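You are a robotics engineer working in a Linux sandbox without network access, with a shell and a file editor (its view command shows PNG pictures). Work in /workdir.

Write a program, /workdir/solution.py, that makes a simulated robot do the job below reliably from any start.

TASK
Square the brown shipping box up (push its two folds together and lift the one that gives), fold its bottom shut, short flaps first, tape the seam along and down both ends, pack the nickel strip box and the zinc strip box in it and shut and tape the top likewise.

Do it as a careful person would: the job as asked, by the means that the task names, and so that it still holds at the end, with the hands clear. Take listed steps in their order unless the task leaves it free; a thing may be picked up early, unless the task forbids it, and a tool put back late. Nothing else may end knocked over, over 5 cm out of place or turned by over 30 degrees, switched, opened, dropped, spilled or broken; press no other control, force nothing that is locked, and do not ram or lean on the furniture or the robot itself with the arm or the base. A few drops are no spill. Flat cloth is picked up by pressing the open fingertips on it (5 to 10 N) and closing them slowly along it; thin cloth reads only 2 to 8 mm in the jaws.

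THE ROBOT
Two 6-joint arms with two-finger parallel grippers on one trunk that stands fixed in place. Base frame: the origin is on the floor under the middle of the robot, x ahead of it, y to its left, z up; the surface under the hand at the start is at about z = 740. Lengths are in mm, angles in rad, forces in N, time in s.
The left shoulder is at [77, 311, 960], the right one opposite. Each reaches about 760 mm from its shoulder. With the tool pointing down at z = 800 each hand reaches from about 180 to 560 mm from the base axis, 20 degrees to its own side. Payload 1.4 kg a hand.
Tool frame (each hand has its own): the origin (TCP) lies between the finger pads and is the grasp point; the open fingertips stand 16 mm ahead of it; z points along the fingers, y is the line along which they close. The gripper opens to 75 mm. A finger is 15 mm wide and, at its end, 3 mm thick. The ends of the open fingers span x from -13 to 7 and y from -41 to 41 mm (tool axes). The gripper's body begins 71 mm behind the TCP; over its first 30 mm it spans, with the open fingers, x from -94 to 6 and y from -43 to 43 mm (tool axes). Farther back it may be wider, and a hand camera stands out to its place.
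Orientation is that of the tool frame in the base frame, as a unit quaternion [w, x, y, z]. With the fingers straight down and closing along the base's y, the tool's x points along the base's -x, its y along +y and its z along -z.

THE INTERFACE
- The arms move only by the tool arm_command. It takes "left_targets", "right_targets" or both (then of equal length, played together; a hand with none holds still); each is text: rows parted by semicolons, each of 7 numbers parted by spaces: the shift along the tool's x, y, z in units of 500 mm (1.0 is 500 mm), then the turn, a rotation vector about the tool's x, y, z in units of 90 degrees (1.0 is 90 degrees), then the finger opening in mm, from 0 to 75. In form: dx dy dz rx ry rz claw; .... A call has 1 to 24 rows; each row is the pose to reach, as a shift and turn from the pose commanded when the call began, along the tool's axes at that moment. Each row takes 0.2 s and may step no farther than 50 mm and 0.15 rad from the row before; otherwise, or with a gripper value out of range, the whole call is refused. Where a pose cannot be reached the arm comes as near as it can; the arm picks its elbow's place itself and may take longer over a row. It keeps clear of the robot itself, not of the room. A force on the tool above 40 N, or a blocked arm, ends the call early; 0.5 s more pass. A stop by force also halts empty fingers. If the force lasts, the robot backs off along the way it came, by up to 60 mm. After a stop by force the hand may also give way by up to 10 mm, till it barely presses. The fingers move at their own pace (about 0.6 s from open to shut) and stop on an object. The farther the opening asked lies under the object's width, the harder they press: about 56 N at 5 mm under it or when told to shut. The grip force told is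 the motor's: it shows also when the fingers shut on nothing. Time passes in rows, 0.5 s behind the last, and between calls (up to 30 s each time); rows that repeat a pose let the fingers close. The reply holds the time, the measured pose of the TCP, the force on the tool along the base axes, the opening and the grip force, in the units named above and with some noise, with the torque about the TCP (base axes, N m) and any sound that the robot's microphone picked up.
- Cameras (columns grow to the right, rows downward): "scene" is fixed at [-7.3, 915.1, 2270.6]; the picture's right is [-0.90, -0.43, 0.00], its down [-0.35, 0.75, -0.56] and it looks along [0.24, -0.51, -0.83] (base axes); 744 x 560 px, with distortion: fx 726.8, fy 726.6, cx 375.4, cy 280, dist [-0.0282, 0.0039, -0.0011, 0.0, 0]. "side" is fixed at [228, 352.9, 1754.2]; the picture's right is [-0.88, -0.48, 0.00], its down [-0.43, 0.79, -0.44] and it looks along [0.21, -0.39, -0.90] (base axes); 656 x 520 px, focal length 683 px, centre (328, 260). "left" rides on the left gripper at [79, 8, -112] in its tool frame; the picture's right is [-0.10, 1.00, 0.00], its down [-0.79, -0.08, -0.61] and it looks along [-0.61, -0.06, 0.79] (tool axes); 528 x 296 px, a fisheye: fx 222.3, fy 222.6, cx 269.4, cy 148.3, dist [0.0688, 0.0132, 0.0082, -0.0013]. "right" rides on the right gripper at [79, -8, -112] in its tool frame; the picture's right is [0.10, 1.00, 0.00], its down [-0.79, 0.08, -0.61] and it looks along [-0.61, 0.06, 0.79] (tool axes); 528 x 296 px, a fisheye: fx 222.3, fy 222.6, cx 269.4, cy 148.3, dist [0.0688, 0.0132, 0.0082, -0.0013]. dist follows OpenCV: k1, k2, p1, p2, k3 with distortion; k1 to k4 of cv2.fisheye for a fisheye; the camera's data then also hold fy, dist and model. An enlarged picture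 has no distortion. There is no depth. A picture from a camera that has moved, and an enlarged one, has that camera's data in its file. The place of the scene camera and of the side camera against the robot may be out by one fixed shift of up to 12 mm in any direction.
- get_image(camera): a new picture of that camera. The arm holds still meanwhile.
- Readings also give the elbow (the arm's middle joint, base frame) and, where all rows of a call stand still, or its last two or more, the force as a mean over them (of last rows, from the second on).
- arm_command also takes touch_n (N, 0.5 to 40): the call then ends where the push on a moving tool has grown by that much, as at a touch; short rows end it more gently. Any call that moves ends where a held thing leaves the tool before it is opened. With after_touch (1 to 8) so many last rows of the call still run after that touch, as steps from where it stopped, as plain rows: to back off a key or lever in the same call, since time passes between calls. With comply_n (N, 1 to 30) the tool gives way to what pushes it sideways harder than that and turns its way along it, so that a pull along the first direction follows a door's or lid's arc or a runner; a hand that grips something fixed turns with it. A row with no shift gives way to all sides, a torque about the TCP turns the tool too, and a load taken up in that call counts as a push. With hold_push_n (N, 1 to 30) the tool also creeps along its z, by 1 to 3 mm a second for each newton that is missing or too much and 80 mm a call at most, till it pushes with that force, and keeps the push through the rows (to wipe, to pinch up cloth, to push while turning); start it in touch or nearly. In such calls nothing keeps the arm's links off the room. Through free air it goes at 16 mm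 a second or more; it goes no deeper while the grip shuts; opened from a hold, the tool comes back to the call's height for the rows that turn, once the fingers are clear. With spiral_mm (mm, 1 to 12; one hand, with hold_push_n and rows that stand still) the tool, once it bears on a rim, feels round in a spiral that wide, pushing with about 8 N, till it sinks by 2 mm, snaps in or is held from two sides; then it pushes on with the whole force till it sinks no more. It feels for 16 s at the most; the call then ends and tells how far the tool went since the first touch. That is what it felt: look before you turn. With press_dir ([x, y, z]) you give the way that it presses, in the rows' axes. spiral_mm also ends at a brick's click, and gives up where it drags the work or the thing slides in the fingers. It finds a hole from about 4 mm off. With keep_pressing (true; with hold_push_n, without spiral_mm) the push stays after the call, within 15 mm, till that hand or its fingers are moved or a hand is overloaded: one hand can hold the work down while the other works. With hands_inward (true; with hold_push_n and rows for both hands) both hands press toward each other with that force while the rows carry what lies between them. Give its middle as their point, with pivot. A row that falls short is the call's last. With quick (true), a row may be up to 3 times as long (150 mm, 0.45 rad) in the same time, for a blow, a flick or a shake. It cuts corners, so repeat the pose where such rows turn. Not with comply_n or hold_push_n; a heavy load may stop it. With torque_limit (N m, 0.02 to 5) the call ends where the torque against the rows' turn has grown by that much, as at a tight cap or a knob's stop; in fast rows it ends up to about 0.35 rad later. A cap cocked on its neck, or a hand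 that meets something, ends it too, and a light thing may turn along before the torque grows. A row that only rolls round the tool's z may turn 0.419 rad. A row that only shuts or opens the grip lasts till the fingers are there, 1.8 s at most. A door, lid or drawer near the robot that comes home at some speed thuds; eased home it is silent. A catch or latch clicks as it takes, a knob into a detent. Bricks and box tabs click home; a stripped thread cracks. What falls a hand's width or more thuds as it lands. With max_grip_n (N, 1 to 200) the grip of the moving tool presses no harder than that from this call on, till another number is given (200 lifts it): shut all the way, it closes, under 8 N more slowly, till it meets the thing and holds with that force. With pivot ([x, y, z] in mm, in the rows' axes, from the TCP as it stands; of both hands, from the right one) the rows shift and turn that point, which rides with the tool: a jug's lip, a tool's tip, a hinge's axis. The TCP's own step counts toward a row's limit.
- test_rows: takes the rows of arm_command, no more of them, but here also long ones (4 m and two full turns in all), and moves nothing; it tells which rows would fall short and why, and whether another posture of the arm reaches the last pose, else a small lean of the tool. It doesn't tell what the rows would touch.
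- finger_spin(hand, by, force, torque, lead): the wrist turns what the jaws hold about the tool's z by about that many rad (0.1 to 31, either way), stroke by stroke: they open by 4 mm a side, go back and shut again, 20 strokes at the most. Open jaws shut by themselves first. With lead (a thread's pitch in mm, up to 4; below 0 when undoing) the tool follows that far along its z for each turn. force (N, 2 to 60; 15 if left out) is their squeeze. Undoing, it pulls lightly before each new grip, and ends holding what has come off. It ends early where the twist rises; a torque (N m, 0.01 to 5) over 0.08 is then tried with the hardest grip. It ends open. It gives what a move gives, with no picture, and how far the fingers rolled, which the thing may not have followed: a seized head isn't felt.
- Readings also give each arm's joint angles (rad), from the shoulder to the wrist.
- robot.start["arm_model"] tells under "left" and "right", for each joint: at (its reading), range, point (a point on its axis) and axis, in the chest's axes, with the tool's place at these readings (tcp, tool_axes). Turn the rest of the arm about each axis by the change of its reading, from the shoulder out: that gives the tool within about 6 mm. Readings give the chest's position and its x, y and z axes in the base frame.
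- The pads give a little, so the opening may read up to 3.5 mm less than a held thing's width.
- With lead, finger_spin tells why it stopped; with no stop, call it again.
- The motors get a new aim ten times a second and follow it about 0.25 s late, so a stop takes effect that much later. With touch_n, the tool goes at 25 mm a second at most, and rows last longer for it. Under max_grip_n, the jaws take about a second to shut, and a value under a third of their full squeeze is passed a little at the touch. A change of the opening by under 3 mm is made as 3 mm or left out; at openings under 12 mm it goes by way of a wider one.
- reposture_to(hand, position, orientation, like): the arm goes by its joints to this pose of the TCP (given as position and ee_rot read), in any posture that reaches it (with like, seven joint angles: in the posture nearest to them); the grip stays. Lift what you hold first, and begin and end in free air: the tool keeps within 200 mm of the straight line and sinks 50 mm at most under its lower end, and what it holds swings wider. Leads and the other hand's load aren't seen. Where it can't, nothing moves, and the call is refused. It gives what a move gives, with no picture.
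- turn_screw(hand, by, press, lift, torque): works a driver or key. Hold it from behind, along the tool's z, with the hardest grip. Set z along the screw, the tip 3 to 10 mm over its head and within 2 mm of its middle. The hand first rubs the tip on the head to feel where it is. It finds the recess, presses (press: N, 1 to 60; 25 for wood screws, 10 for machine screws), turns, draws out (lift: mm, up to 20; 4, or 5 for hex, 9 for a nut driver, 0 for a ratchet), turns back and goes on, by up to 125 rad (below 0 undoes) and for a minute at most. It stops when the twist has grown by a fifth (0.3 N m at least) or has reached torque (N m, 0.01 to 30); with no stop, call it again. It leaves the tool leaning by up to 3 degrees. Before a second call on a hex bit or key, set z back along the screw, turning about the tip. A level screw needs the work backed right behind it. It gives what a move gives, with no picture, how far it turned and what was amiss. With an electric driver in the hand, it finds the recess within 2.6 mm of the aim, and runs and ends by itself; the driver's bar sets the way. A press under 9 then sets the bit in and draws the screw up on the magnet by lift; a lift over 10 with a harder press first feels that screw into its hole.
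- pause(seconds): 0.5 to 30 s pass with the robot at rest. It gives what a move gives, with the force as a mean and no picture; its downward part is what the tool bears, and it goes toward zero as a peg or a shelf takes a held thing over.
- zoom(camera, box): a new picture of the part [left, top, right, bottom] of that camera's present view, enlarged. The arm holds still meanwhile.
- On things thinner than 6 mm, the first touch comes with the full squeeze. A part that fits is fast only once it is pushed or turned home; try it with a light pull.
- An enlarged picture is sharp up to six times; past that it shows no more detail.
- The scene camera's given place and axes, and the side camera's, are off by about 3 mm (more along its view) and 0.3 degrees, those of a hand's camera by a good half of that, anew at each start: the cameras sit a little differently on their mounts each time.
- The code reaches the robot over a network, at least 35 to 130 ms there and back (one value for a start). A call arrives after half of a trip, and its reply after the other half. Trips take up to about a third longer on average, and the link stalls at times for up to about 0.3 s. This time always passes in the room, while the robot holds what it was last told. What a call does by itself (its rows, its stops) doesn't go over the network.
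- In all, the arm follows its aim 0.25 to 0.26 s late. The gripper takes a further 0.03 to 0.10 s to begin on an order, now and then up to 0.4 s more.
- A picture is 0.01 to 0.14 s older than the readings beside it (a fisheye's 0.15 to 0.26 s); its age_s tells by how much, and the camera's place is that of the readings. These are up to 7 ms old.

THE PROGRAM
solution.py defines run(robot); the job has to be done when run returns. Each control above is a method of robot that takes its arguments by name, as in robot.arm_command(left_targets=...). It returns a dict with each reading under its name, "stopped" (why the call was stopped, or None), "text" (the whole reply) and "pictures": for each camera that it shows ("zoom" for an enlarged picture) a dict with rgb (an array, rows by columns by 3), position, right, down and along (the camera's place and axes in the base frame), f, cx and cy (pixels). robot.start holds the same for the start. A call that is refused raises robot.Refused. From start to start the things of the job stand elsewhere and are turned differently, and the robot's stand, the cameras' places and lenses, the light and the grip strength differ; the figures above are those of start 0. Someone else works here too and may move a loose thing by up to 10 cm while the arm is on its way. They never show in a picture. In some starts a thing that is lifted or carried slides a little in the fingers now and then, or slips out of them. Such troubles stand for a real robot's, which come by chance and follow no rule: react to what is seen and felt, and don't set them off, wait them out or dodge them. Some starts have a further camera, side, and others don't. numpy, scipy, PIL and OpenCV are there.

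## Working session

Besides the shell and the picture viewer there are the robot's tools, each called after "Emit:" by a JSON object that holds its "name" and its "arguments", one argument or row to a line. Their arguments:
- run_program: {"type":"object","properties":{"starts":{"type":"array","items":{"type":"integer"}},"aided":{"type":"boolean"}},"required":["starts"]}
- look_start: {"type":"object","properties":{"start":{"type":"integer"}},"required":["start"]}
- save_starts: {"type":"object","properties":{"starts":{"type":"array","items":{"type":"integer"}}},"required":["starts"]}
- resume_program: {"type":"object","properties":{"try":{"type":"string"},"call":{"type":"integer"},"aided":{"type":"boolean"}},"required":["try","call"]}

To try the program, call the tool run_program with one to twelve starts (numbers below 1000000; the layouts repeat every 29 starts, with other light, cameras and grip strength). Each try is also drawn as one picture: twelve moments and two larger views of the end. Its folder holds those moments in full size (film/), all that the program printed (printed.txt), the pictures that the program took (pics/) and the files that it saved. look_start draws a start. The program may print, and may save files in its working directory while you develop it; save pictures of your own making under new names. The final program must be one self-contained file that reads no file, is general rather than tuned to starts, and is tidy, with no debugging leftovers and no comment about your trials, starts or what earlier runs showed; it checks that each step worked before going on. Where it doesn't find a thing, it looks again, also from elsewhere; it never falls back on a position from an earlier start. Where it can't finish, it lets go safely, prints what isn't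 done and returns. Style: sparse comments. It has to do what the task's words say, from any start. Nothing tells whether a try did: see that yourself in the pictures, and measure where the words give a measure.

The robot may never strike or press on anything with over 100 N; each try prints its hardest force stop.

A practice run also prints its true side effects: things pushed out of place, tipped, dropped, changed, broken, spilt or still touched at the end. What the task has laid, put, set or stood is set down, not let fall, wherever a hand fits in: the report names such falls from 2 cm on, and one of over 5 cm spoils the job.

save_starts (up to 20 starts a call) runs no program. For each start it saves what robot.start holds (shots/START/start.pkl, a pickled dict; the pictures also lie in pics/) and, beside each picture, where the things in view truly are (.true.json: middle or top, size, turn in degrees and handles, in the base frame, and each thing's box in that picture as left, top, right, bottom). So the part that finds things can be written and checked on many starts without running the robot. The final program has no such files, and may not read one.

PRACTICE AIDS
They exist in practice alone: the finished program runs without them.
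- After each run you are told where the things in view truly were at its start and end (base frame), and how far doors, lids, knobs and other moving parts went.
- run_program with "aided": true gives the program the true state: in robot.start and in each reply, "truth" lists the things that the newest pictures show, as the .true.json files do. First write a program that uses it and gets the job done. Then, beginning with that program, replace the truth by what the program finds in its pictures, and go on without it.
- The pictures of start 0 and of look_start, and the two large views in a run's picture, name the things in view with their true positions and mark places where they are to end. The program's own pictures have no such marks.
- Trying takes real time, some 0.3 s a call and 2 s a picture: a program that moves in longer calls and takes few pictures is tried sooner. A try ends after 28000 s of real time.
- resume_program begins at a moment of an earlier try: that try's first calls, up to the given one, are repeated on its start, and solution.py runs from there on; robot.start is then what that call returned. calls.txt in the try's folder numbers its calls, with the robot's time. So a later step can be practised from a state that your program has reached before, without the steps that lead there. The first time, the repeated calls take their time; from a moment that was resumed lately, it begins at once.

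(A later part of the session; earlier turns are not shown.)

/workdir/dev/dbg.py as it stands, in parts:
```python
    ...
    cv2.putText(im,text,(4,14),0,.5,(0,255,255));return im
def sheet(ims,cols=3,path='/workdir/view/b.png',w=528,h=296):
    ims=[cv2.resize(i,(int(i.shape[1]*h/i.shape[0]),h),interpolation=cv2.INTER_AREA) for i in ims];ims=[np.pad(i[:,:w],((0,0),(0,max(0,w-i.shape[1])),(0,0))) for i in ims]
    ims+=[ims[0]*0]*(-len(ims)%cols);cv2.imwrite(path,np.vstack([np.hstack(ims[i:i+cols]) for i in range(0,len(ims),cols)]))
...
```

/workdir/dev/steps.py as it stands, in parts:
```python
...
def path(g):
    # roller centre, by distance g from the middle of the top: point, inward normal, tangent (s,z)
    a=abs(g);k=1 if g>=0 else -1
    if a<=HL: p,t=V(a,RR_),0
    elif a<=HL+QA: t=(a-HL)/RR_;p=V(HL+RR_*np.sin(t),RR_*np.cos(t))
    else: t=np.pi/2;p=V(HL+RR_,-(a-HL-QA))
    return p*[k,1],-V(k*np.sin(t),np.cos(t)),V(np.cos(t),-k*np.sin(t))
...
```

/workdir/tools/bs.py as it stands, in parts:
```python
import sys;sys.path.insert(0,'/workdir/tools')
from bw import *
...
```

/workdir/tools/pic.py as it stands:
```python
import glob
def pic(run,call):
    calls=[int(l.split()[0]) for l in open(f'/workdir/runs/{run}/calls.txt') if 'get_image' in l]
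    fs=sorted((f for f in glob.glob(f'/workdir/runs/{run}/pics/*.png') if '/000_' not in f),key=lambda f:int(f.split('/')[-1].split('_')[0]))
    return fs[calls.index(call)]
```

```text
truly, at the start (base frame, mm): brown shipping box middle [354.0, -149.0, 742.0], turned -67.0 degrees; nickel strip box middle [527.0, 87.0, 758.0], turned -67.0 degrees; brown shipping box inside top [318.0, -164.0, 813.0], turned -67.0 degrees; zinc strip box middle [340.0, 127.0, 758.0], turned 61.0 degrees; brown shipping box left bottom flap middle [271.0, -151.0, 748.0], turned to 0.0 degrees (shut 90.0, open 0.0); brown shipping box front bottom flap middle [279.0, -180.0, 742.0], turned to 0.0 degrees (shut 90.0, open 0.0); brown shipping box left wall middle [342.0, -121.0, 748.0], turned to 2.0 degrees (shut 90.0, open 0.0); brown shipping box left top flap middle [414.0, -91.0, 748.0], turned to 0.0 degrees (shut 90.0, open 0.0); brown shipping box back bottom flap middle [334.0, -309.0, 751.0], turned to 0.0 degrees (shut 90.0, open 0.0); brown shipping box front top flap middle [429.0, -117.0, 742.0], turned to 0.0 degrees (shut 90.0, open 0.0); brown shipping box back wall middle [409.0, -278.0, 751.0], turned to 178.0 degrees (shut 90.0, open 0.0); brown shipping box right bottom flap middle [349.0, -335.0, 744.0], turned to -0.0 degrees (shut 90.0, open 0.0); brown shipping box right wall middle [420.0, -305.0, 744.0], turned to 2.0 degrees (shut 90.0, open 0.0); brown shipping box back top flap middle [483.0, -246.0, 751.0], turned to 0.0 degrees (shut 90.0, open 0.0); brown shipping box right top flap middle [492.0, -275.0, 744.0], turned to -0.0 degrees (shut 90.0, open 0.0); red tape gun middle [476.0, -471.0, 769.0], turned 2.0 degrees
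truly, at the end (base frame, mm): brown shipping box middle [421.0, -31.0, 787.0], turned 7.0 degrees; nickel strip box middle [449.0, -91.0, 764.0], turned -83.0 degrees; brown shipping box inside top [429.0, -102.0, 748.0], turned 7.0 degrees; zinc strip box middle [396.0, -104.0, 765.0], turned 98.0 degrees; brown shipping box left top flap middle [364.0, -110.0, 829.0], turned to 89.9 degrees (shut 90.0, open 0.0); brown shipping box back top flap middle [434.0, -138.0, 833.0], turned to 90.0 degrees (shut 90.0, open 0.0); brown shipping box back wall middle [438.0, -174.0, 787.0], turned to 90.2 degrees (shut 90.0, open 0.0); brown shipping box left wall middle [328.0, -115.0, 787.0], turned to 89.8 degrees (shut 90.0, open 0.0); brown shipping box front top flap middle [425.0, -66.0, 833.0], turned to 90.2 degrees (shut 90.0, open 0.0); brown shipping box left bottom flap middle [364.0, -110.0, 745.0], turned to 89.7 degrees (shut 90.0, open 0.0); brown shipping box back bottom flap middle [434.0, -138.0, 742.0], turned to 90.0 degrees (shut 90.0, open 0.0); red tape gun middle [495.0, -477.0, 769.0], turned 1.0 degrees; brown shipping box front bottom flap middle [425.0, -66.0, 742.0], turned to 90.0 degrees (shut 90.0, open 0.0)
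truly, parts that move: brown shipping box left bottom flap turns from 90 (shut) to 0 (open) degrees: 0 at the start, 0 to 141.8 on the way, 89.7 at the end; brown shipping box front bottom flap turns from 90 (shut) to 0 (open) degrees: 0 at the start, -0.3 to 90.3 on the way, 90 at the end; brown shipping box left wall turns from 90 (shut) to 0 (open) degrees: 2 at the start, 2 to 135 on the way, 89.8 at the end; brown shipping box left top flap turns from 90 (shut) to 0 (open) degrees: 0 at the start, 0 to 129.4 on the way, 89.9 at the end; brown shipping box back bottom flap turns from 90 (shut) to 0 (open) degrees: 0 at the start, -2.5 to 90.4 on the way, 90 at the end; brown shipping box front top flap turns from 90 (shut) to 0 (open) degrees: 0 at the start, -3.9 to 90.3 on the way, 90.2 at the end; brown shipping box back wall turns from 90 (shut) to 0 (open) degrees: 178 at the start, 45 to 178 on the way, 90.2 at the end; brown shipping box right bottom flap turns from 90 (shut) to 0 (open) degrees: -0 at the start, -0 to 144.1 on the way, 89.7 at the end
The box is packed and taped.

start 144: the program ran to its end; ended at 1610 s after 852 calls; force stops 0; side effects: none; picture: runs/113_start144/film.png
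truly, at the start (base frame, mm): brown shipping box middle [373.0, -148.0, 742.0], turned -31.0 degrees; nickel strip box middle [282.0, 12.0, 758.0], turned 85.0 degrees; brown shipping box inside top [352.0, -182.0, 813.0], turned -31.0 degrees; zinc strip box middle [525.0, 29.0, 758.0], turned -172.0 degrees; brown shipping box front bottom flap middle [330.0, -218.0, 742.0], turned to 0.0 degrees (shut 90.0, open 0.0); brown shipping box left bottom flap middle [307.0, -199.0, 748.0], turned to 0.0 degrees (shut 90.0, open 0.0); brown shipping box back bottom flap middle [450.0, -290.0, 751.0], turned to 0.0 degrees (shut 90.0, open 0.0); brown shipping box left wall middle [347.0, -133.0, 748.0], turned to 2.0 degrees (shut 90.0, open 0.0); brown shipping box back wall middle [492.0, -221.0, 751.0], turned to 178.0 degrees (shut 90.0, open 0.0); brown shipping box left top flap middle [387.0, -66.0, 748.0], turned to 0.0 degrees (shut 90.0, open 0.0); brown shipping box front top flap middle [415.0, -79.0, 742.0], turned to 0.0 degrees (shut 90.0, open 0.0); brown shipping box back top flap middle [534.0, -151.0, 751.0], turned to 0.0 degrees (shut 90.0, open 0.0); red tape gun middle [451.0, -449.0, 769.0], turned 9.0 degrees; brown shipping box right top flap middle [558.0, -170.0, 744.0], turned to -0.0 degrees (shut 90.0, open 0.0); box leaflet middle [747.0, -213.0, 873.0], turned -92.0 degrees
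truly, at the end (base frame, mm): brown shipping box middle [464.0, -110.0, 787.0], turned -2.0 degrees; nickel strip box middle [494.0, -173.0, 765.0], turned -91.0 degrees; brown shipping box inside top [462.0, -181.0, 748.0], turned -2.0 degrees; zinc strip box middle [430.0, -178.0, 765.0], turned 87.0 degrees; brown shipping box left top flap middle [395.0, -179.0, 829.0], turned to 90.0 degrees (shut 90.0, open 0.0); brown shipping box back top flap middle [460.0, -218.0, 833.0], turned to 90.0 degrees (shut 90.0, open 0.0); brown shipping box left wall middle [360.0, -178.0, 787.0], turned to 89.9 degrees (shut 90.0, open 0.0); brown shipping box back wall middle [459.0, -253.0, 787.0], turned to 90.1 degrees (shut 90.0, open 0.0); brown shipping box front top flap middle [463.0, -145.0, 833.0], turned to 90.3 degrees (shut 90.0, open 0.0); brown shipping box left bottom flap middle [395.0, -179.0, 745.0], turned to 89.7 degrees (shut 90.0, open 0.0); brown shipping box right top flap middle [528.0, -184.0, 829.0], turned to 90.0 degrees (shut 90.0, open 0.0); red tape gun middle [462.0, -454.0, 769.0], turned 9.0 degrees; brown shipping box back bottom flap middle [460.0, -218.0, 742.0], turned to 90.0 degrees (shut 90.0, open 0.0); brown shipping box front bottom flap middle [463.0, -145.0, 742.0], turned to 90.0 degrees (shut 90.0, open 0.0)
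truly, parts that move: brown shipping box front bottom flap turns from 90 (shut) to 0 (open) degrees: 0 at the start, -0.3 to 90.3 on the way, 90 at the end; brown shipping box left bottom flap turns from 90 (shut) to 0 (open) degrees: 0 at the start, 0 to 142 on the way, 89.7 at the end; brown shipping box back bottom flap turns from 90 (shut) to 0 (open) degrees: 0 at the start, -2 to 90.4 on the way, 90 at the end; brown shipping box left wall turns from 90 (shut) to 0 (open) degrees: 2 at the start, 2 to 135 on the way, 89.9 at the end; brown shipping box back wall turns from 90 (shut) to 0 (open) degrees: 178 at the start, 45 to 178 on the way, 90.1 at the end; brown shipping box left top flap turns from 90 (shut) to 0 (open) degrees: 0 at the start, 0 to 129.4 on the way, 90 at the end; brown shipping box front top flap turns from 90 (shut) to 0 (open) degrees: 0 at the start, -2.9 to 90.3 on the way, 90.3 at the end; brown shipping box back top flap turns from 90 (shut) to 0 (open) degrees: 0 at the start, -2 to 90.3 on the way, 90 at the end
The box is packed and taped.

start 145: the program ran to its end; ended at 1292 s after 723 calls; force stops 0; side effects: none; picture: runs/113_start145/film.png
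truly, at the start (base frame, mm): brown shipping box middle [479.0, -93.0, 742.0], turned -98.0 degrees; nickel strip box middle [347.0, 118.0, 758.0], turned 106.0 degrees; brown shipping box inside top [440.0, -88.0, 813.0], turned -98.0 degrees; zinc strip box middle [541.0, 119.0, 758.0], turned 28.0 degrees; brown shipping box back bottom flap middle [380.0, -221.0, 751.0], turned to 0.0 degrees (shut 90.0, open 0.0); brown shipping box front bottom flap middle [399.0, -82.0, 742.0], turned to 0.0 degrees (shut 90.0, open 0.0); brown shipping box right bottom flap middle [380.0, -251.0, 744.0], turned to -0.0 degrees (shut 90.0, open 0.0); brown shipping box left bottom flap middle [407.0, -53.0, 748.0], turned to 0.0 degrees (shut 90.0, open 0.0); brown shipping box back wall middle [461.0, -232.0, 751.0], turned to 178.0 degrees (shut 90.0, open 0.0); brown shipping box right wall middle [457.0, -262.0, 744.0], turned to 2.0 degrees (shut 90.0, open 0.0); brown shipping box left wall middle [483.0, -63.0, 748.0], turned to 2.0 degrees (shut 90.0, open 0.0); brown shipping box back top flap middle [542.0, -242.0, 751.0], turned to 0.0 degrees (shut 90.0, open 0.0); brown shipping box right top flap middle [534.0, -272.0, 744.0], turned to -0.0 degrees (shut 90.0, open 0.0); brown shipping box front top flap middle [560.0, -104.0, 742.0], turned to 0.0 degrees (shut 90.0, open 0.0); brown shipping box left top flap middle [560.0, -73.0, 748.0], turned to 0.0 degrees (shut 90.0, open 0.0)
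truly, at the end (base frame, mm): brown shipping box middle [443.0, -72.0, 787.0], turned 2.0 degrees; nickel strip box middle [466.0, -135.0, 764.0], turned 92.0 degrees; brown shipping box inside top [446.0, -143.0, 748.0], turned 2.0 degrees; zinc strip box middle [412.0, -144.0, 765.0], turned -89.0 degrees; brown shipping box left top flap middle [380.0, -146.0, 829.0], turned to 90.0 degrees (shut 90.0, open 0.0); brown shipping box back top flap middle [447.0, -179.0, 833.0], turned to 90.1 degrees (shut 90.0, open 0.0); brown shipping box left wall middle [344.0, -148.0, 787.0], turned to 89.9 degrees (shut 90.0, open 0.0); brown shipping box back wall middle [449.0, -215.0, 787.0], turned to 90.1 degrees (shut 90.0, open 0.0); brown shipping box front top flap middle [444.0, -107.0, 833.0], turned to 90.3 degrees (shut 90.0, open 0.0); brown shipping box left bottom flap middle [380.0, -146.0, 745.0], turned to 89.7 degrees (shut 90.0, open 0.0); brown shipping box right top flap middle [512.0, -141.0, 829.0], turned to 90.0 degrees (shut 90.0, open 0.0); brown shipping box back bottom flap middle [447.0, -179.0, 742.0], turned to 90.0 degrees (shut 90.0, open 0.0); brown shipping box front bottom flap middle [444.0, -107.0, 742.0], turned to 90.0 degrees (shut 90.0, open 0.0); brown shipping box right wall middle [548.0, -139.0, 787.0], turned to 89.9 degrees (shut 90.0, open 0.0); red tape gun middle [574.0, -472.0, 769.0], turned 6.0 degrees
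truly, parts that move: brown shipping box back bottom flap turns from 90 (shut) to 0 (open) degrees: 0 at the start, -2.8 to 90.4 on the way, 90 at the end; brown shipping box front bottom flap turns from 90 (shut) to 0 (open) degrees: 0 at the start, -0.3 to 90.3 on the way, 90 at the end; brown shipping box right bottom flap turns from 90 (shut) to 0 (open) degrees: -0 at the start, -0 to 143.6 on the way, 89.7 at the end; brown shipping box left bottom flap turns from 90 (shut) to 0 (open) degrees: 0 at the start, 0 to 142.6 on the way, 89.7 at the end; brown shipping box back wall turns from 90 (shut) to 0 (open) degrees: 178 at the start, 45 to 178 on the way, 90.1 at the end; brown shipping box right wall turns from 90 (shut) to 0 (open) degrees: 2 at the start, 2 to 135 on the way, 89.9 at the end; brown shipping box left wall turns from 90 (shut) to 0 (open) degrees: 2 at the start, 2 to 135 on the way, 89.9 at the end; brown shipping box back top flap turns from 90 (shut) to 0 (open) degrees: 0 at the start, -2.2 to 90.3 on the way, 90.1 at the end
The box is packed and taped.

start 146: the program ran to its end; ended at 2580 s after 1769 calls; force stops 0; side effects: none; picture: runs/113_start146/film.png
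truly, at the start (base frame, mm): brown shipping box middle [293.0, -8.0, 742.0], turned -67.0 degrees; nickel strip box middle [236.0, 174.0, 758.0], turned -59.0 degrees; brown shipping box inside top [257.0, -24.0, 813.0], turned -67.0 degrees; zinc strip box middle [372.0, 180.0, 758.0], turned -52.0 degrees; brown shipping box left wall middle [282.0, 19.0, 748.0], turned to 2.0 degrees (shut 90.0, open 0.0); brown shipping box left bottom flap middle [210.0, -11.0, 748.0], turned to 0.0 degrees (shut 90.0, open 0.0); brown shipping box front bottom flap middle [219.0, -40.0, 742.0], turned to 0.0 degrees (shut 90.0, open 0.0); brown shipping box left top flap middle [353.0, 50.0, 748.0], turned to 0.0 degrees (shut 90.0, open 0.0); brown shipping box back wall middle [349.0, -137.0, 751.0], turned to 178.0 degrees (shut 90.0, open 0.0); brown shipping box front top flap middle [368.0, 24.0, 742.0], turned to 0.0 degrees (shut 90.0, open 0.0); brown shipping box back bottom flap middle [274.0, -169.0, 751.0], turned to 0.0 degrees (shut 90.0, open 0.0); brown shipping box right wall middle [361.0, -165.0, 744.0], turned to 2.0 degrees (shut 90.0, open 0.0); brown shipping box back top flap middle [423.0, -105.0, 751.0], turned to 0.0 degrees (shut 90.0, open 0.0); brown shipping box right bottom flap middle [289.0, -195.0, 744.0], turned to -0.0 degrees (shut 90.0, open 0.0); brown shipping box right top flap middle [432.0, -134.0, 744.0], turned to -0.0 degrees (shut 90.0, open 0.0); red tape gun middle [375.0, -344.0, 769.0], turned 6.0 degrees
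truly, at the end (base frame, mm): brown shipping box middle [396.0, -74.0, 856.0], turned -179.0 degrees; nickel strip box middle [252.0, 231.0, 758.0], turned 92.0 degrees; brown shipping box inside top [397.0, -145.0, 896.0], turned -179.0 degrees; zinc strip box middle [529.0, 222.0, 758.0], turned 90.0 degrees; brown shipping box back bottom flap middle [396.0, -182.0, 902.0], turned to 90.0 degrees (shut 90.0, open 0.0); brown shipping box right bottom flap middle [330.0, -146.0, 898.0], turned to 90.0 degrees (shut 90.0, open 0.0); brown shipping box back wall middle [396.0, -217.0, 856.0], turned to 90.7 degrees (shut 90.0, open 0.0); brown shipping box right wall middle [294.0, -147.0, 856.0], turned to 89.3 degrees (shut 90.0, open 0.0); brown shipping box front bottom flap middle [396.0, -109.0, 902.0], turned to 90.3 degrees (shut 90.0, open 0.0); brown shipping box left bottom flap middle [462.0, -144.0, 898.0], turned to 90.0 degrees (shut 90.0, open 0.0); brown shipping box back top flap middle [396.0, -217.0, 775.0], turned to 0.8 degrees (shut 90.0, open 0.0); brown shipping box right top flap middle [294.0, -146.0, 779.0], turned to 0.1 degrees (shut 90.0, open 0.0); red tape gun middle [442.0, -397.0, 769.0], turned 2.0 degrees; brown shipping box left wall middle [498.0, -144.0, 856.0], turned to 89.3 degrees (shut 90.0, open 0.0); brown shipping box left top flap middle [498.0, -144.0, 779.0], turned to 0.0 degrees (shut 90.0, open 0.0); brown shipping box front top flap middle [396.0, -74.0, 775.0], turned to 0.6 degrees (shut 90.0, open 0.0)
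truly, parts that move: brown shipping box left wall turns from 90 (shut) to 0 (open) degrees: 2 at the start, 2 to 135 on the way, 89.3 at the end; brown shipping box left bottom flap turns from 90 (shut) to 0 (open) degrees: 0 at the start, 0 to 141.5 on the way, 90 at the end; brown shipping box front bottom flap turns from 90 (shut) to 0 (open) degrees: 0 at the start, -1.3 to 90.3 on the way, 90.3 at the end; brown shipping box left top flap turns from 90 (shut) to 0 (open) degrees: 0 at the start, 0 to 0 on the way, 0 at the end; brown shipping box back wall turns from 90 (shut) to 0 (open) degrees: 178 at the start, 45 to 178 on the way, 90.7 at the end; brown shipping box front top flap turns from 90 (shut) to 0 (open) degrees: 0 at the start, -3.2 to 5.2 on the way, 0.6 at the end; brown shipping box back bottom flap turns from 90 (shut) to 0 (open) degrees: 0 at the start, -1.8 to 90.4 on the way, 90 at the end; brown shipping box right wall turns from 90 (shut) to 0 (open) degrees: 2 at the start, 2 to 135 on the way, 89.3 at the end
Not done: shutting and taping the bottom, packing the strip boxes, shutting and taping the top (a step keeps failing).

start 147: the program ran to its end; ended at 1897 s after 1138 calls; force stops 0; side effects: none; picture: runs/113_start147/film.png
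truly, at the start (base frame, mm): brown shipping box middle [377.0, -64.0, 742.0], turned -62.0 degrees; nickel strip box middle [370.0, 113.0, 758.0], turned 147.0 degrees; brown shipping box inside top [342.0, -83.0, 813.0], turned -62.0 degrees; zinc strip box middle [560.0, 111.0, 758.0], turned 104.0 degrees; brown shipping box back bottom flap middle [371.0, -226.0, 751.0], turned to 0.0 degrees (shut 90.0, open 0.0); brown shipping box back wall middle [443.0, -188.0, 751.0], turned to 178.0 degrees (shut 90.0, open 0.0); brown shipping box front bottom flap middle [305.0, -102.0, 742.0], turned to 0.0 degrees (shut 90.0, open 0.0); brown shipping box right bottom flap middle [388.0, -251.0, 744.0], turned to -0.0 degrees (shut 90.0, open 0.0); brown shipping box left bottom flap middle [295.0, -74.0, 748.0], turned to 0.0 degrees (shut 90.0, open 0.0); brown shipping box right wall middle [457.0, -215.0, 744.0], turned to 2.0 degrees (shut 90.0, open 0.0); brown shipping box left wall middle [363.0, -38.0, 748.0], turned to 2.0 degrees (shut 90.0, open 0.0); brown shipping box back top flap middle [514.0, -150.0, 751.0], turned to 0.0 degrees (shut 90.0, open 0.0); brown shipping box right top flap middle [525.0, -178.0, 744.0], turned to -0.0 degrees (shut 90.0, open 0.0); brown shipping box front top flap middle [449.0, -26.0, 742.0], turned to 0.0 degrees (shut 90.0, open 0.0); brown shipping box left top flap middle [432.0, -1.0, 748.0], turned to 0.0 degrees (shut 90.0, open 0.0); red tape gun middle [519.0, -381.0, 769.0], turned 0.0 degrees
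truly, at the end (base frame, mm): brown shipping box middle [447.0, -75.0, 787.0], turned 3.0 degrees; nickel strip box middle [482.0, -134.0, 765.0], turned 93.0 degrees; zinc strip box middle [428.0, -144.0, 764.0], turned -86.0 degrees; brown shipping box left top flap middle [385.0, -151.0, 829.0], turned to 90.0 degrees (shut 90.0, open 0.0); brown shipping box back top flap middle [454.0, -183.0, 833.0], turned to 90.1 degrees (shut 90.0, open 0.0); brown shipping box left wall middle [350.0, -153.0, 787.0], turned to 89.8 degrees (shut 90.0, open 0.0); brown shipping box back wall middle [456.0, -219.0, 787.0], turned to 90.2 degrees (shut 90.0, open 0.0); brown shipping box front top flap middle [449.0, -111.0, 833.0], turned to 90.3 degrees (shut 90.0, open 0.0); brown shipping box left bottom flap middle [385.0, -151.0, 745.0], turned to 89.7 degrees (shut 90.0, open 0.0); brown shipping box right top flap middle [517.0, -143.0, 829.0], turned to 90.0 degrees (shut 90.0, open 0.0); brown shipping box back bottom flap middle [454.0, -183.0, 742.0], turned to 90.0 degrees (shut 90.0, open 0.0); red tape gun middle [519.0, -379.0, 769.0], turned 0.0 degrees; brown shipping box front bottom flap middle [449.0, -111.0, 742.0], turned to 90.0 degrees (shut 90.0, open 0.0); brown shipping box right wall middle [553.0, -141.0, 787.0], turned to 89.8 degrees (shut 90.0, open 0.0)
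truly, parts that move: brown shipping box back bottom flap turns from 90 (shut) to 0 (open) degrees: 0 at the start, -2 to 90.4 on the way, 90 at the end; brown shipping box back wall turns from 90 (shut) to 0 (open) degrees: 178 at the start, 45 to 178 on the way, 90.2 at the end; brown shipping box front bottom flap turns from 90 (shut) to 0 (open) degrees: 0 at the start, -0.4 to 90.3 on the way, 90 at the end; brown shipping box right bottom flap turns from 90 (shut) to 0 (open) degrees: -0 at the start, -0 to 143.8 on the way, 89.7 at the end; brown shipping box left bottom flap turns from 90 (shut) to 0 (open) degrees: 0 at the start, 0 to 141.7 on the way, 89.7 at the end; brown shipping box right wall turns from 90 (shut) to 0 (open) degrees: 2 at the start, 2 to 135 on the way, 89.8 at the end; brown shipping box left wall turns from 90 (shut) to 0 (open) degrees: 2 at the start, 2 to 135 on the way, 89.8 at the end; brown shipping box back top flap turns from 90 (shut) to 0 (open) degrees: 0 at the start, -1.9 to 90.3 on the way, 90.1 at the end
The box is packed and taped.

start 148: the program ran to its end; ended at 1395 s after 769 calls; force stops 0; side effects: none; picture: runs/113_start148/film.png
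truly, at the start (base frame, mm): brown shipping box middle [379.0, -132.0, 742.0], turned -3.0 degrees; nickel strip box middle [305.0, 58.0, 758.0], turned -115.0 degrees; brown shipping box inside top [377.0, -171.0, 813.0], turned -3.0 degrees; zinc strip box middle [501.0, 96.0, 758.0], turned 38.0 degrees; brown shipping box left top flap middle [353.0, -53.0, 748.0], turned to 0.0 degrees (shut 90.0, open 0.0); brown shipping box front top flap middle [383.0, -50.0, 742.0], turned to 0.0 degrees (shut 90.0, open 0.0); brown shipping box left bottom flap middle [345.0, -207.0, 748.0], turned to 0.0 degrees (shut 90.0, open 0.0); brown shipping box left wall middle [349.0, -130.0, 748.0], turned to 2.0 degrees (shut 90.0, open 0.0); brown shipping box front bottom flap middle [375.0, -213.0, 742.0], turned to 0.0 degrees (shut 90.0, open 0.0); brown shipping box back top flap middle [523.0, -57.0, 751.0], turned to 0.0 degrees (shut 90.0, open 0.0); brown shipping box back bottom flap middle [514.0, -220.0, 751.0], turned to 0.0 degrees (shut 90.0, open 0.0); brown shipping box back wall middle [518.0, -139.0, 751.0], turned to 178.0 degrees (shut 90.0, open 0.0); brown shipping box right bottom flap middle [545.0, -217.0, 744.0], turned to -0.0 degrees (shut 90.0, open 0.0)
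truly, at the end (base frame, mm): brown shipping box middle [445.0, -76.0, 787.0], turned 0.0 degrees; nickel strip box middle [467.0, -137.0, 764.0], turned -90.0 degrees; brown shipping box inside top [446.0, -148.0, 748.0], turned 0.0 degrees; brown shipping box left top flap middle [379.0, -148.0, 829.0], turned to 90.0 degrees (shut 90.0, open 0.0); brown shipping box back top flap middle [446.0, -184.0, 833.0], turned to 90.1 degrees (shut 90.0, open 0.0); brown shipping box left wall middle [344.0, -148.0, 787.0], turned to 89.9 degrees (shut 90.0, open 0.0); brown shipping box back wall middle [446.0, -220.0, 787.0], turned to 90.1 degrees (shut 90.0, open 0.0); brown shipping box front top flap middle [446.0, -112.0, 833.0], turned to 90.3 degrees (shut 90.0, open 0.0); brown shipping box left bottom flap middle [379.0, -148.0, 745.0], turned to 89.7 degrees (shut 90.0, open 0.0); brown shipping box right top flap middle [512.0, -148.0, 829.0], turned to 90.0 degrees (shut 90.0, open 0.0); brown shipping box back bottom flap middle [446.0, -184.0, 742.0], turned to 90.0 degrees (shut 90.0, open 0.0); brown shipping box front bottom flap middle [446.0, -112.0, 742.0], turned to 90.0 degrees (shut 90.0, open 0.0); red tape gun middle [514.0, -493.0, 769.0], turned -1.0 degrees; brown shipping box right wall middle [547.0, -148.0, 787.0], turned to 89.9 degrees (shut 90.0, open 0.0)
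truly, parts that move: brown shipping box left top flap turns from 90 (shut) to 0 (open) degrees: 0 at the start, 0 to 129.3 on the way, 90 at the end; brown shipping box front top flap turns from 90 (shut) to 0 (open) degrees: 0 at the start, -1.5 to 90.3 on the way, 90.3 at the end; brown shipping box left bottom flap turns from 90 (shut) to 0 (open) degrees: 0 at the start, 0 to 141.6 on the way, 89.7 at the end; brown shipping box left wall turns from 90 (shut) to 0 (open) degrees: 2 at the start, 2 to 135 on the way, 89.9 at the end; brown shipping box front bottom flap turns from 90 (shut) to 0 (open) degrees: 0 at the start, -0.7 to 90.3 on the way, 90 at the end; brown shipping box back top flap turns from 90 (shut) to 0 (open) degrees: 0 at the start, -1.4 to 90.3 on the way, 90.1 at the end; brown shipping box back bottom flap turns from 90 (shut) to 0 (open) degrees: 0 at the start, -2 to 90.4 on the way, 90 at the end; brown shipping box back wall turns from 90 (shut) to 0 (open) degrees: 178 at the start, 45 to 178 on the way, 90.1 at the end
The box is packed and taped.

start 149: the program ran to its end; ended at 1995 s after 987 calls; force stops 0; side effects: none; picture: runs/113_start149/film.png
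truly, at the start (base frame, mm): brown shipping box middle [284.0, -54.0, 742.0], turned -93.0 degrees; nickel strip box middle [266.0, 150.0, 758.0], turned -128.0 degrees; brown shipping box inside top [245.0, -52.0, 813.0], turned -93.0 degrees; zinc strip box middle [485.0, 115.0, 758.0], turned 0.0 degrees; brown shipping box back wall middle [277.0, -194.0, 751.0], turned to 178.0 degrees (shut 90.0, open 0.0); brown shipping box back top flap middle [358.0, -198.0, 751.0], turned to 0.0 degrees (shut 90.0, open 0.0); brown shipping box front top flap middle [365.0, -58.0, 742.0], turned to 0.0 degrees (shut 90.0, open 0.0); brown shipping box left wall middle [286.0, -24.0, 748.0], turned to 2.0 degrees (shut 90.0, open 0.0); brown shipping box left top flap middle [363.0, -28.0, 748.0], turned to 0.0 degrees (shut 90.0, open 0.0); brown shipping box back bottom flap middle [196.0, -190.0, 751.0], turned to 0.0 degrees (shut 90.0, open 0.0); brown shipping box front bottom flap middle [203.0, -50.0, 742.0], turned to 0.0 degrees (shut 90.0, open 0.0); brown shipping box left bottom flap middle [208.0, -20.0, 748.0], turned to 0.0 degrees (shut 90.0, open 0.0); red tape gun middle [322.0, -404.0, 769.0], turned 9.0 degrees; box leaflet middle [657.0, -122.0, 873.0], turned -90.0 degrees
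truly, at the end (base frame, mm): brown shipping box middle [371.0, 126.0, 787.0], turned 17.0 degrees; nickel strip box middle [422.0, 71.0, 765.0], turned 103.0 degrees; brown shipping box inside top [392.0, 57.0, 748.0], turned 17.0 degrees; red tape gun middle [332.0, -399.0, 769.0], turned 9.0 degrees; brown shipping box front top flap middle [382.0, 91.0, 833.0], turned to 90.3 degrees (shut 90.0, open 0.0); brown shipping box left top flap middle [329.0, 38.0, 829.0], turned to 90.0 degrees (shut 90.0, open 0.0); brown shipping box right top flap middle [456.0, 76.0, 829.0], turned to 90.0 degrees (shut 90.0, open 0.0); brown shipping box back top flap middle [403.0, 22.0, 833.0], turned to 89.4 degrees (shut 90.0, open 0.0); brown shipping box front bottom flap middle [382.0, 91.0, 742.0], turned to 90.0 degrees (shut 90.0, open 0.0); brown shipping box left wall middle [295.0, 27.0, 787.0], turned to 89.6 degrees (shut 90.0, open 0.0); brown shipping box right wall middle [490.0, 86.0, 787.0], turned to 89.6 degrees (shut 90.0, open 0.0); brown shipping box left bottom flap middle [329.0, 38.0, 745.0], turned to 89.7 degrees (shut 90.0, open 0.0); brown shipping box back wall middle [414.0, -12.0, 787.0], turned to 90.4 degrees (shut 90.0, open 0.0); brown shipping box back bottom flap middle [403.0, 22.0, 742.0], turned to 90.0 degrees (shut 90.0, open 0.0)
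truly, parts that move: brown shipping box back wall turns from 90 (shut) to 0 (open) degrees: 178 at the start, 45 to 178 on the way, 90.4 at the end; brown shipping box back top flap turns from 90 (shut) to 0 (open) degrees: 0 at the start, -12.6 to 90.3 on the way, 89.4 at the end; brown shipping box front top flap turns from 90 (shut) to 0 (open) degrees: 0 at the start, -13.8 to 90.3 on the way, 90.3 at the end; brown shipping box left wall turns from 90 (shut) to 0 (open) degrees: 2 at the start, 2 to 135 on the way, 89.6 at the end; brown shipping box left top flap turns from 90 (shut) to 0 (open) degrees: 0 at the start, 0 to 129.3 on the way, 90 at the end; brown shipping box back bottom flap turns from 90 (shut) to 0 (open) degrees: 0 at the start, -2.7 to 90.4 on the way, 90 at the end; brown shipping box front bottom flap turns from 90 (shut) to 0 (open) degrees: 0 at the start, -1.5 to 90.4 on the way, 90 at the end; brown shipping box left bottom flap turns from 90 (shut) to 0 (open) degrees: 0 at the start, 0 to 142.5 on the way, 89.7 at the end
The box is packed and taped.

start 150: the program ran to its end; ended at 1572 s after 787 calls; force stops 1, the hardest at 40 N; side effects: none; picture: runs/113_start150/film.png
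truly, at the start (base frame, mm): brown shipping box middle [412.0, -162.0, 742.0], turned -74.0 degrees; nickel strip box middle [318.0, 72.0, 758.0], turned 49.0 degrees; brown shipping box inside top [374.0, -173.0, 813.0], turned -74.0 degrees; zinc strip box middle [506.0, 42.0, 758.0], turned 75.0 degrees; brown shipping box left bottom flap middle [329.0, -155.0, 748.0], turned to 0.0 degrees (shut 90.0, open 0.0); brown shipping box front bottom flap middle [334.0, -185.0, 742.0], turned to 0.0 degrees (shut 90.0, open 0.0); brown shipping box left wall middle [403.0, -133.0, 748.0], turned to 2.0 degrees (shut 90.0, open 0.0); brown shipping box back bottom flap middle [373.0, -319.0, 751.0], turned to 0.0 degrees (shut 90.0, open 0.0); brown shipping box back wall middle [451.0, -296.0, 751.0], turned to 178.0 degrees (shut 90.0, open 0.0); brown shipping box left top flap middle [477.0, -111.0, 748.0], turned to 0.0 degrees (shut 90.0, open 0.0); brown shipping box front top flap middle [490.0, -139.0, 742.0], turned to 0.0 degrees (shut 90.0, open 0.0); brown shipping box back top flap middle [529.0, -273.0, 751.0], turned to 0.0 degrees (shut 90.0, open 0.0); box leaflet middle [673.0, -155.0, 873.0], turned -85.0 degrees; red tape gun middle [440.0, -527.0, 769.0], turned 0.0 degrees
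truly, at the end (base frame, mm): brown shipping box middle [363.0, -7.0, 808.0], turned 1.0 degrees; nickel strip box middle [331.0, 98.0, 758.0], turned 3.0 degrees; brown shipping box inside top [356.0, -79.0, 769.0], turned 1.0 degrees; zinc strip box middle [258.0, -11.0, 758.0], turned 92.0 degrees; brown shipping box back top flap middle [387.0, -151.0, 886.0], turned to 0.2 degrees (shut 90.0, open 0.0); brown shipping box left top flap middle [283.0, -81.0, 904.0], turned to 0.0 degrees (shut 90.0, open 0.0); brown shipping box back wall middle [370.0, -151.0, 806.0], turned to 92.2 degrees (shut 90.0, open 0.0); brown shipping box left wall middle [267.0, -81.0, 828.0], turned to 87.8 degrees (shut 90.0, open 0.0); brown shipping box back bottom flap middle [360.0, -115.0, 762.0], turned to 89.9 degrees (shut 90.0, open 0.0); brown shipping box left bottom flap middle [293.0, -79.0, 780.0], turned to 89.9 degrees (shut 90.0, open 0.0); brown shipping box right top flap middle [482.0, -77.0, 862.0], turned to -0.0 degrees (shut 90.0, open 0.0); brown shipping box front top flap middle [380.0, -8.0, 887.0], turned to 1.4 degrees (shut 90.0, open 0.0); red tape gun middle [458.0, -529.0, 769.0], turned 2.0 degrees; brown shipping box right wall middle [466.0, -78.0, 786.0], turned to 87.8 degrees (shut 90.0, open 0.0); brown shipping box front bottom flap middle [354.0, -43.0, 763.0], turned to 90.2 degrees (shut 90.0, open 0.0); brown shipping box right bottom flap middle [422.0, -79.0, 753.0], turned to 89.9 degrees (shut 90.0, open 0.0)
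truly, parts that move: brown shipping box left bottom flap turns from 90 (shut) to 0 (open) degrees: 0 at the start, 0 to 142.3 on the way, 89.9 at the end; brown shipping box front bottom flap turns from 90 (shut) to 0 (open) degrees: 0 at the start, -0.6 to 90.4 on the way, 90.2 at the end; brown shipping box left wall turns from 90 (shut) to 0 (open) degrees: 2 at the start, 2 to 135 on the way, 87.8 at the end; brown shipping box back bottom flap turns from 90 (shut) to 0 (open) degrees: 0 at the start, -2.4 to 90.4 on the way, 89.9 at the end; brown shipping box back wall turns from 90 (shut) to 0 (open) degrees: 178 at the start, 45 to 178 on the way, 92.2 at the end; brown shipping box left top flap turns from 90 (shut) to 0 (open) degrees: 0 at the start, 0 to 0 on the way, 0 at the end; brown shipping box front top flap turns from 90 (shut) to 0 (open) degrees: 0 at the start, -1.6 to 4 on the way, 1.4 at the end; brown shipping box back top flap turns from 90 (shut) to 0 (open) degrees: 0 at the start, -1.8 to 2.6 on the way, 0.2 at the end
Not done: packing the strip boxes, shutting and taping the top (a step keeps failing).

start 151: the program ran to its end; ended at 1457 s after 779 calls; force stops 0; side effects: none; picture: runs/113_start151/film.png
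truly, at the start (base frame, mm): brown shipping box middle [519.0, -44.0, 742.0], turned -117.0 degrees; nickel strip box middle [376.0, 110.0, 758.0], turned -90.0 degrees; brown shipping box inside top [484.0, -26.0, 813.0], turned -117.0 degrees; zinc strip box middle [595.0, 261.0, 758.0], turned 125.0 degrees; brown shipping box back bottom flap middle [384.0, -132.0, 751.0], turned to 0.0 degrees (shut 90.0, open 0.0); brown shipping box right bottom flap middle [374.0, -161.0, 744.0], turned to -0.0 degrees (shut 90.0, open 0.0); brown shipping box back wall middle [457.0, -169.0, 751.0], turned to 178.0 degrees (shut 90.0, open 0.0); brown shipping box front bottom flap middle [447.0, -7.0, 742.0], turned to 0.0 degrees (shut 90.0, open 0.0); brown shipping box right wall middle [443.0, -196.0, 744.0], turned to 2.0 degrees (shut 90.0, open 0.0); brown shipping box left bottom flap middle [464.0, 18.0, 748.0], turned to 0.0 degrees (shut 90.0, open 0.0); brown shipping box left wall middle [533.0, -17.0, 748.0], turned to 2.0 degrees (shut 90.0, open 0.0); brown shipping box back top flap middle [529.0, -205.0, 751.0], turned to 0.0 degrees (shut 90.0, open 0.0); brown shipping box right top flap middle [512.0, -230.0, 744.0], turned to -0.0 degrees (shut 90.0, open 0.0); brown shipping box front top flap middle [592.0, -80.0, 742.0], turned to 0.0 degrees (shut 90.0, open 0.0); brown shipping box left top flap middle [602.0, -52.0, 748.0], turned to 0.0 degrees (shut 90.0, open 0.0); red tape gun middle [484.0, -377.0, 769.0], turned -5.0 degrees
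truly, at the end (base frame, mm): brown shipping box middle [446.0, -71.0, 787.0], turned 2.0 degrees; nickel strip box middle [490.0, -136.0, 765.0], turned -88.0 degrees; brown shipping box inside top [449.0, -143.0, 748.0], turned 2.0 degrees; zinc strip box middle [430.0, -143.0, 764.0], turned 93.0 degrees; brown shipping box left top flap middle [383.0, -146.0, 829.0], turned to 90.0 degrees (shut 90.0, open 0.0); brown shipping box back top flap middle [451.0, -179.0, 833.0], turned to 90.1 degrees (shut 90.0, open 0.0); brown shipping box left wall middle [347.0, -147.0, 787.0], turned to 89.8 degrees (shut 90.0, open 0.0); brown shipping box back wall middle [452.0, -215.0, 787.0], turned to 90.2 degrees (shut 90.0, open 0.0); brown shipping box front top flap middle [448.0, -107.0, 833.0], turned to 90.3 degrees (shut 90.0, open 0.0); brown shipping box left bottom flap middle [383.0, -146.0, 745.0], turned to 89.7 degrees (shut 90.0, open 0.0); red tape gun middle [495.0, -384.0, 769.0], turned -6.0 degrees; brown shipping box right top flap middle [515.0, -140.0, 829.0], turned to 90.0 degrees (shut 90.0, open 0.0); brown shipping box back bottom flap middle [451.0, -179.0, 742.0], turned to 90.0 degrees (shut 90.0, open 0.0); brown shipping box front bottom flap middle [448.0, -107.0, 742.0], turned to 90.0 degrees (shut 90.0, open 0.0); brown shipping box right wall middle [551.0, -139.0, 787.0], turned to 89.8 degrees (shut 90.0, open 0.0)
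truly, parts that move: brown shipping box back bottom flap turns from 90 (shut) to 0 (open) degrees: 0 at the start, -2.5 to 90.4 on the way, 90 at the end; brown shipping box right bottom flap turns from 90 (shut) to 0 (open) degrees: -0 at the start, -0 to 143.3 on the way, 89.7 at the end; brown shipping box back wall turns from 90 (shut) to 0 (open) degrees: 178 at the start, 45 to 178 on the way, 90.2 at the end; brown shipping box front bottom flap turns from 90 (shut) to 0 (open) degrees: 0 at the start, 0 to 90.3 on the way, 90 at the end; brown shipping box right wall turns from 90 (shut) to 0 (open) degrees: 2 at the start, 2 to 135 on the way, 89.8 at the end; brown shipping box left bottom flap turns from 90 (shut) to 0 (open) degrees: 0 at the start, 0 to 142.5 on the way, 89.7 at the end; brown shipping box left wall turns from 90 (shut) to 0 (open) degrees: 2 at the start, 2 to 135 on the way, 89.8 at the end; brown shipping box back top flap turns from 90 (shut) to 0 (open) degrees: 0 at the start, -2.1 to 90.3 on the way, 90.1 at the end
The box is packed and taped.
```

View /workdir/runs/113_start141/film.png

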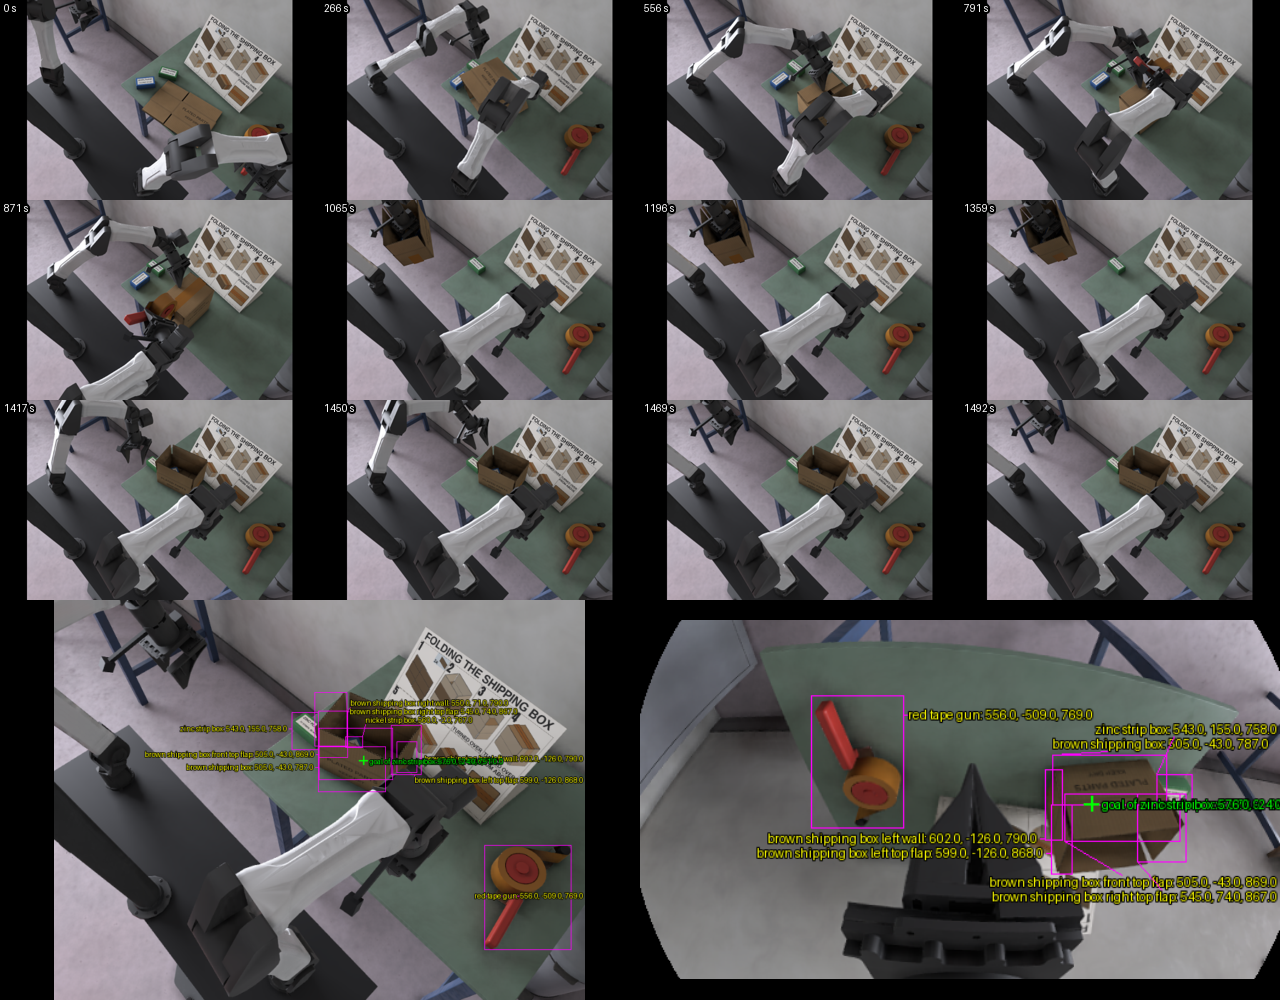

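```bash
cd /workdir; cat tools/mont.py | head -30; cat runs/113_start141/printed.txt; awk '{printf "%s%s ", $1, substr($4,1,3)}' runs/113_start141/calls.txt | tail -c 1700; cat runs/113_start141/pics/$(ls runs/113_start141/pics | grep json | tail -1)
```

```text
import sys
from PIL import Image, ImageDraw
def mont(files,out,cols=3,crop=None,scale=1.0,labels=None):
    ims=[]
    for i,f in enumerate(files):
        im=Image.open(f).convert('RGB') if isinstance(f,str) else f
        if crop: im=im.crop(crop)
        if scale!=1: im=im.resize((int(im.width*scale),int(im.height*scale)),Image.LANCZOS)
        d=ImageDraw.Draw(im); d.text((3,3),labels[i] if labels else (f[-34:] if isinstance(f,str) else str(i)),fill=(255,255,0))
        ims.append(im)
    w=max(i.width for i in ims);h=max(i.height for i in ims)
    rows=(len(ims)+cols-1)//cols
    M=Image.new('RGB',(w*cols,h*rows))
    for k,im in enumerate(ims): M.paste(im,((k%cols)*w,(k//cols)*h))
    M.save(out)
if __name__=='__main__':
    out=sys.argv[1];cols=int(sys.argv[2]);sc=float(sys.argv[3])
    mont(sys.argv[4:],out,cols,None,sc)
Not done: packing the strip boxes, shutting and taping the top (a step keeps failing).
44arm 445arm 446get 447get 448get 449arm 450arm 451arm 452arm 453arm 454arm 455arm 456arm 457arm 458arm 459arm 460arm 461arm 462arm 463arm 464arm 465arm 466arm 467arm 468arm 469arm 470arm 471arm 472arm 473arm 474arm 475arm 476arm 477arm 478arm 479arm 480arm 481arm 482arm 483arm 484arm 485arm 486arm 487get 488arm 489get 490arm 491arm 492get 493arm 494get 495arm 496get 497get 498arm 499get 500arm 501arm 502arm 503arm 504arm 505get 506get 507get 508arm 509arm 510arm 511arm 512arm 513arm 514rep 515arm 516arm 517arm 518arm 519arm 520arm 521arm 522arm 523arm 524get 525arm 526get 527arm 528arm 529get 530arm 531get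 532arm 533get 534arm 535arm 536get 537arm 538get 539arm 540get 541arm 542arm 543get 544arm 545get 546arm 547get 548arm 549arm 550get 551arm 552get 553arm 554get 555arm 556arm 557get 558arm 559get 560arm 561get 562arm 563arm 564get 565arm 566get 567arm 568get 569arm 570arm 571get 572arm 573get 574arm 575get 576arm 577arm 578get 579arm 580get 581arm 582get 583arm 584arm 585get 586arm 587get 588arm 589get 590arm 591arm 592get 593arm 594get 595arm 596get 597arm 598arm 599get 600arm 601get 602arm 603get 604arm 605arm 606arm 607rep 608arm 609get 610arm 611get 612arm 613get 614arm 615arm 616get 617arm 618get 619arm 620get 621arm 622arm 623get 624arm 625get 626arm 627get 628arm 629arm 630get 631arm 632get 633arm 634get 635arm 636arm 637get 638arm 639get 640arm 641get 642get 643arm 644get 645get 646arm 647get 648get 649arm 650get 651arm 652get 653arm 654arm 655get 656arm 657get 658arm 659get 660get 661arm 662get 663get 664arm 665get 666get 667arm 668get 669arm 670get 671arm 672arm 673get 674arm 675get 676arm 677get 678get 679arm 680get 681get 682arm 683get 684get 685arm 686arm {"position": [18.4, -444.8, 1692.7], "right": [0.7208, -0.6931, 0.0], "down": [-0.5961, -0.6199, -0.5103], "along": [0.3537, 0.3679, -0.86], "f": 592.0, "cx": 375.4, "cy": 280.0, "fy": 591.8, "dist": [-0.0282, 0.0039, -0.0011, 0.0, 0], "model": "radial", "age_s": 0.025}
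```

```bash
cd /workdir; cat > tools/pics.py <<'E'
import sys,cv2,numpy as np
sys.path.insert(0,'/workdir/tools')
from pic import pic
run=sys.argv[1];cols=int(sys.argv[2]);ims=[]
for c in map(int,sys.argv[3:]):
    im=cv2.imread(pic(run,c));h=296 if cols<4 else 222;w=528 if cols<4 else 396
    if im.shape[0]>400: im=im[60:480]
    im=cv2.resize(im,(w,h),interpolation=cv2.INTER_AREA);im=cv2.convertScaleAbs(im,alpha=1.3);cv2.putText(im,str(c),(4,14),0,.5,(0,255,255));ims.append(im)
ims+=[ims[0]*0]*(-len(ims)%cols)
cv2.imwrite('/workdir/view/b.png',np.vstack([np.hstack(ims[i:i+cols]) for i in range(0,len(ims),cols)]))
E
python3 tools/pics.py 113_start141 3 487 489 492 494 505 506 507 524 526; sed -n 500,526p runs/113_start141/calls.txt | cut -c1-150 | tr '\n' ';'
```

```text
500 1002.5 s arm_command;501 1004.5 s arm_command;502 1006.3 s arm_command;503 1011.3 s arm_command;504 1016.2 s arm_command;505 1016.3 s get_image;506 1016.4 s get_image;507 1016.5 s get_image;508 1018.1 s arm_command;509 1021.5 s arm_command;510 1023.2 s arm_command;511 1024.4 s arm_command;512 1025.7 s arm_command;513 1026.9 s arm_command;514 1027.8 s reposture_to;515 1032.3 s arm_command;516 1036.8 s arm_command;517 1038.4 s arm_command;518 1039.7 s arm_command;519 1041.5 s arm_command;520 1042.5 s arm_command;521 1048.9 s arm_command;522 1050.8 s arm_command;523 1053.6 s arm_command;524 1053.7 s get_image;525 1057.6 s arm_command;526 1057.8 s get_image;
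```

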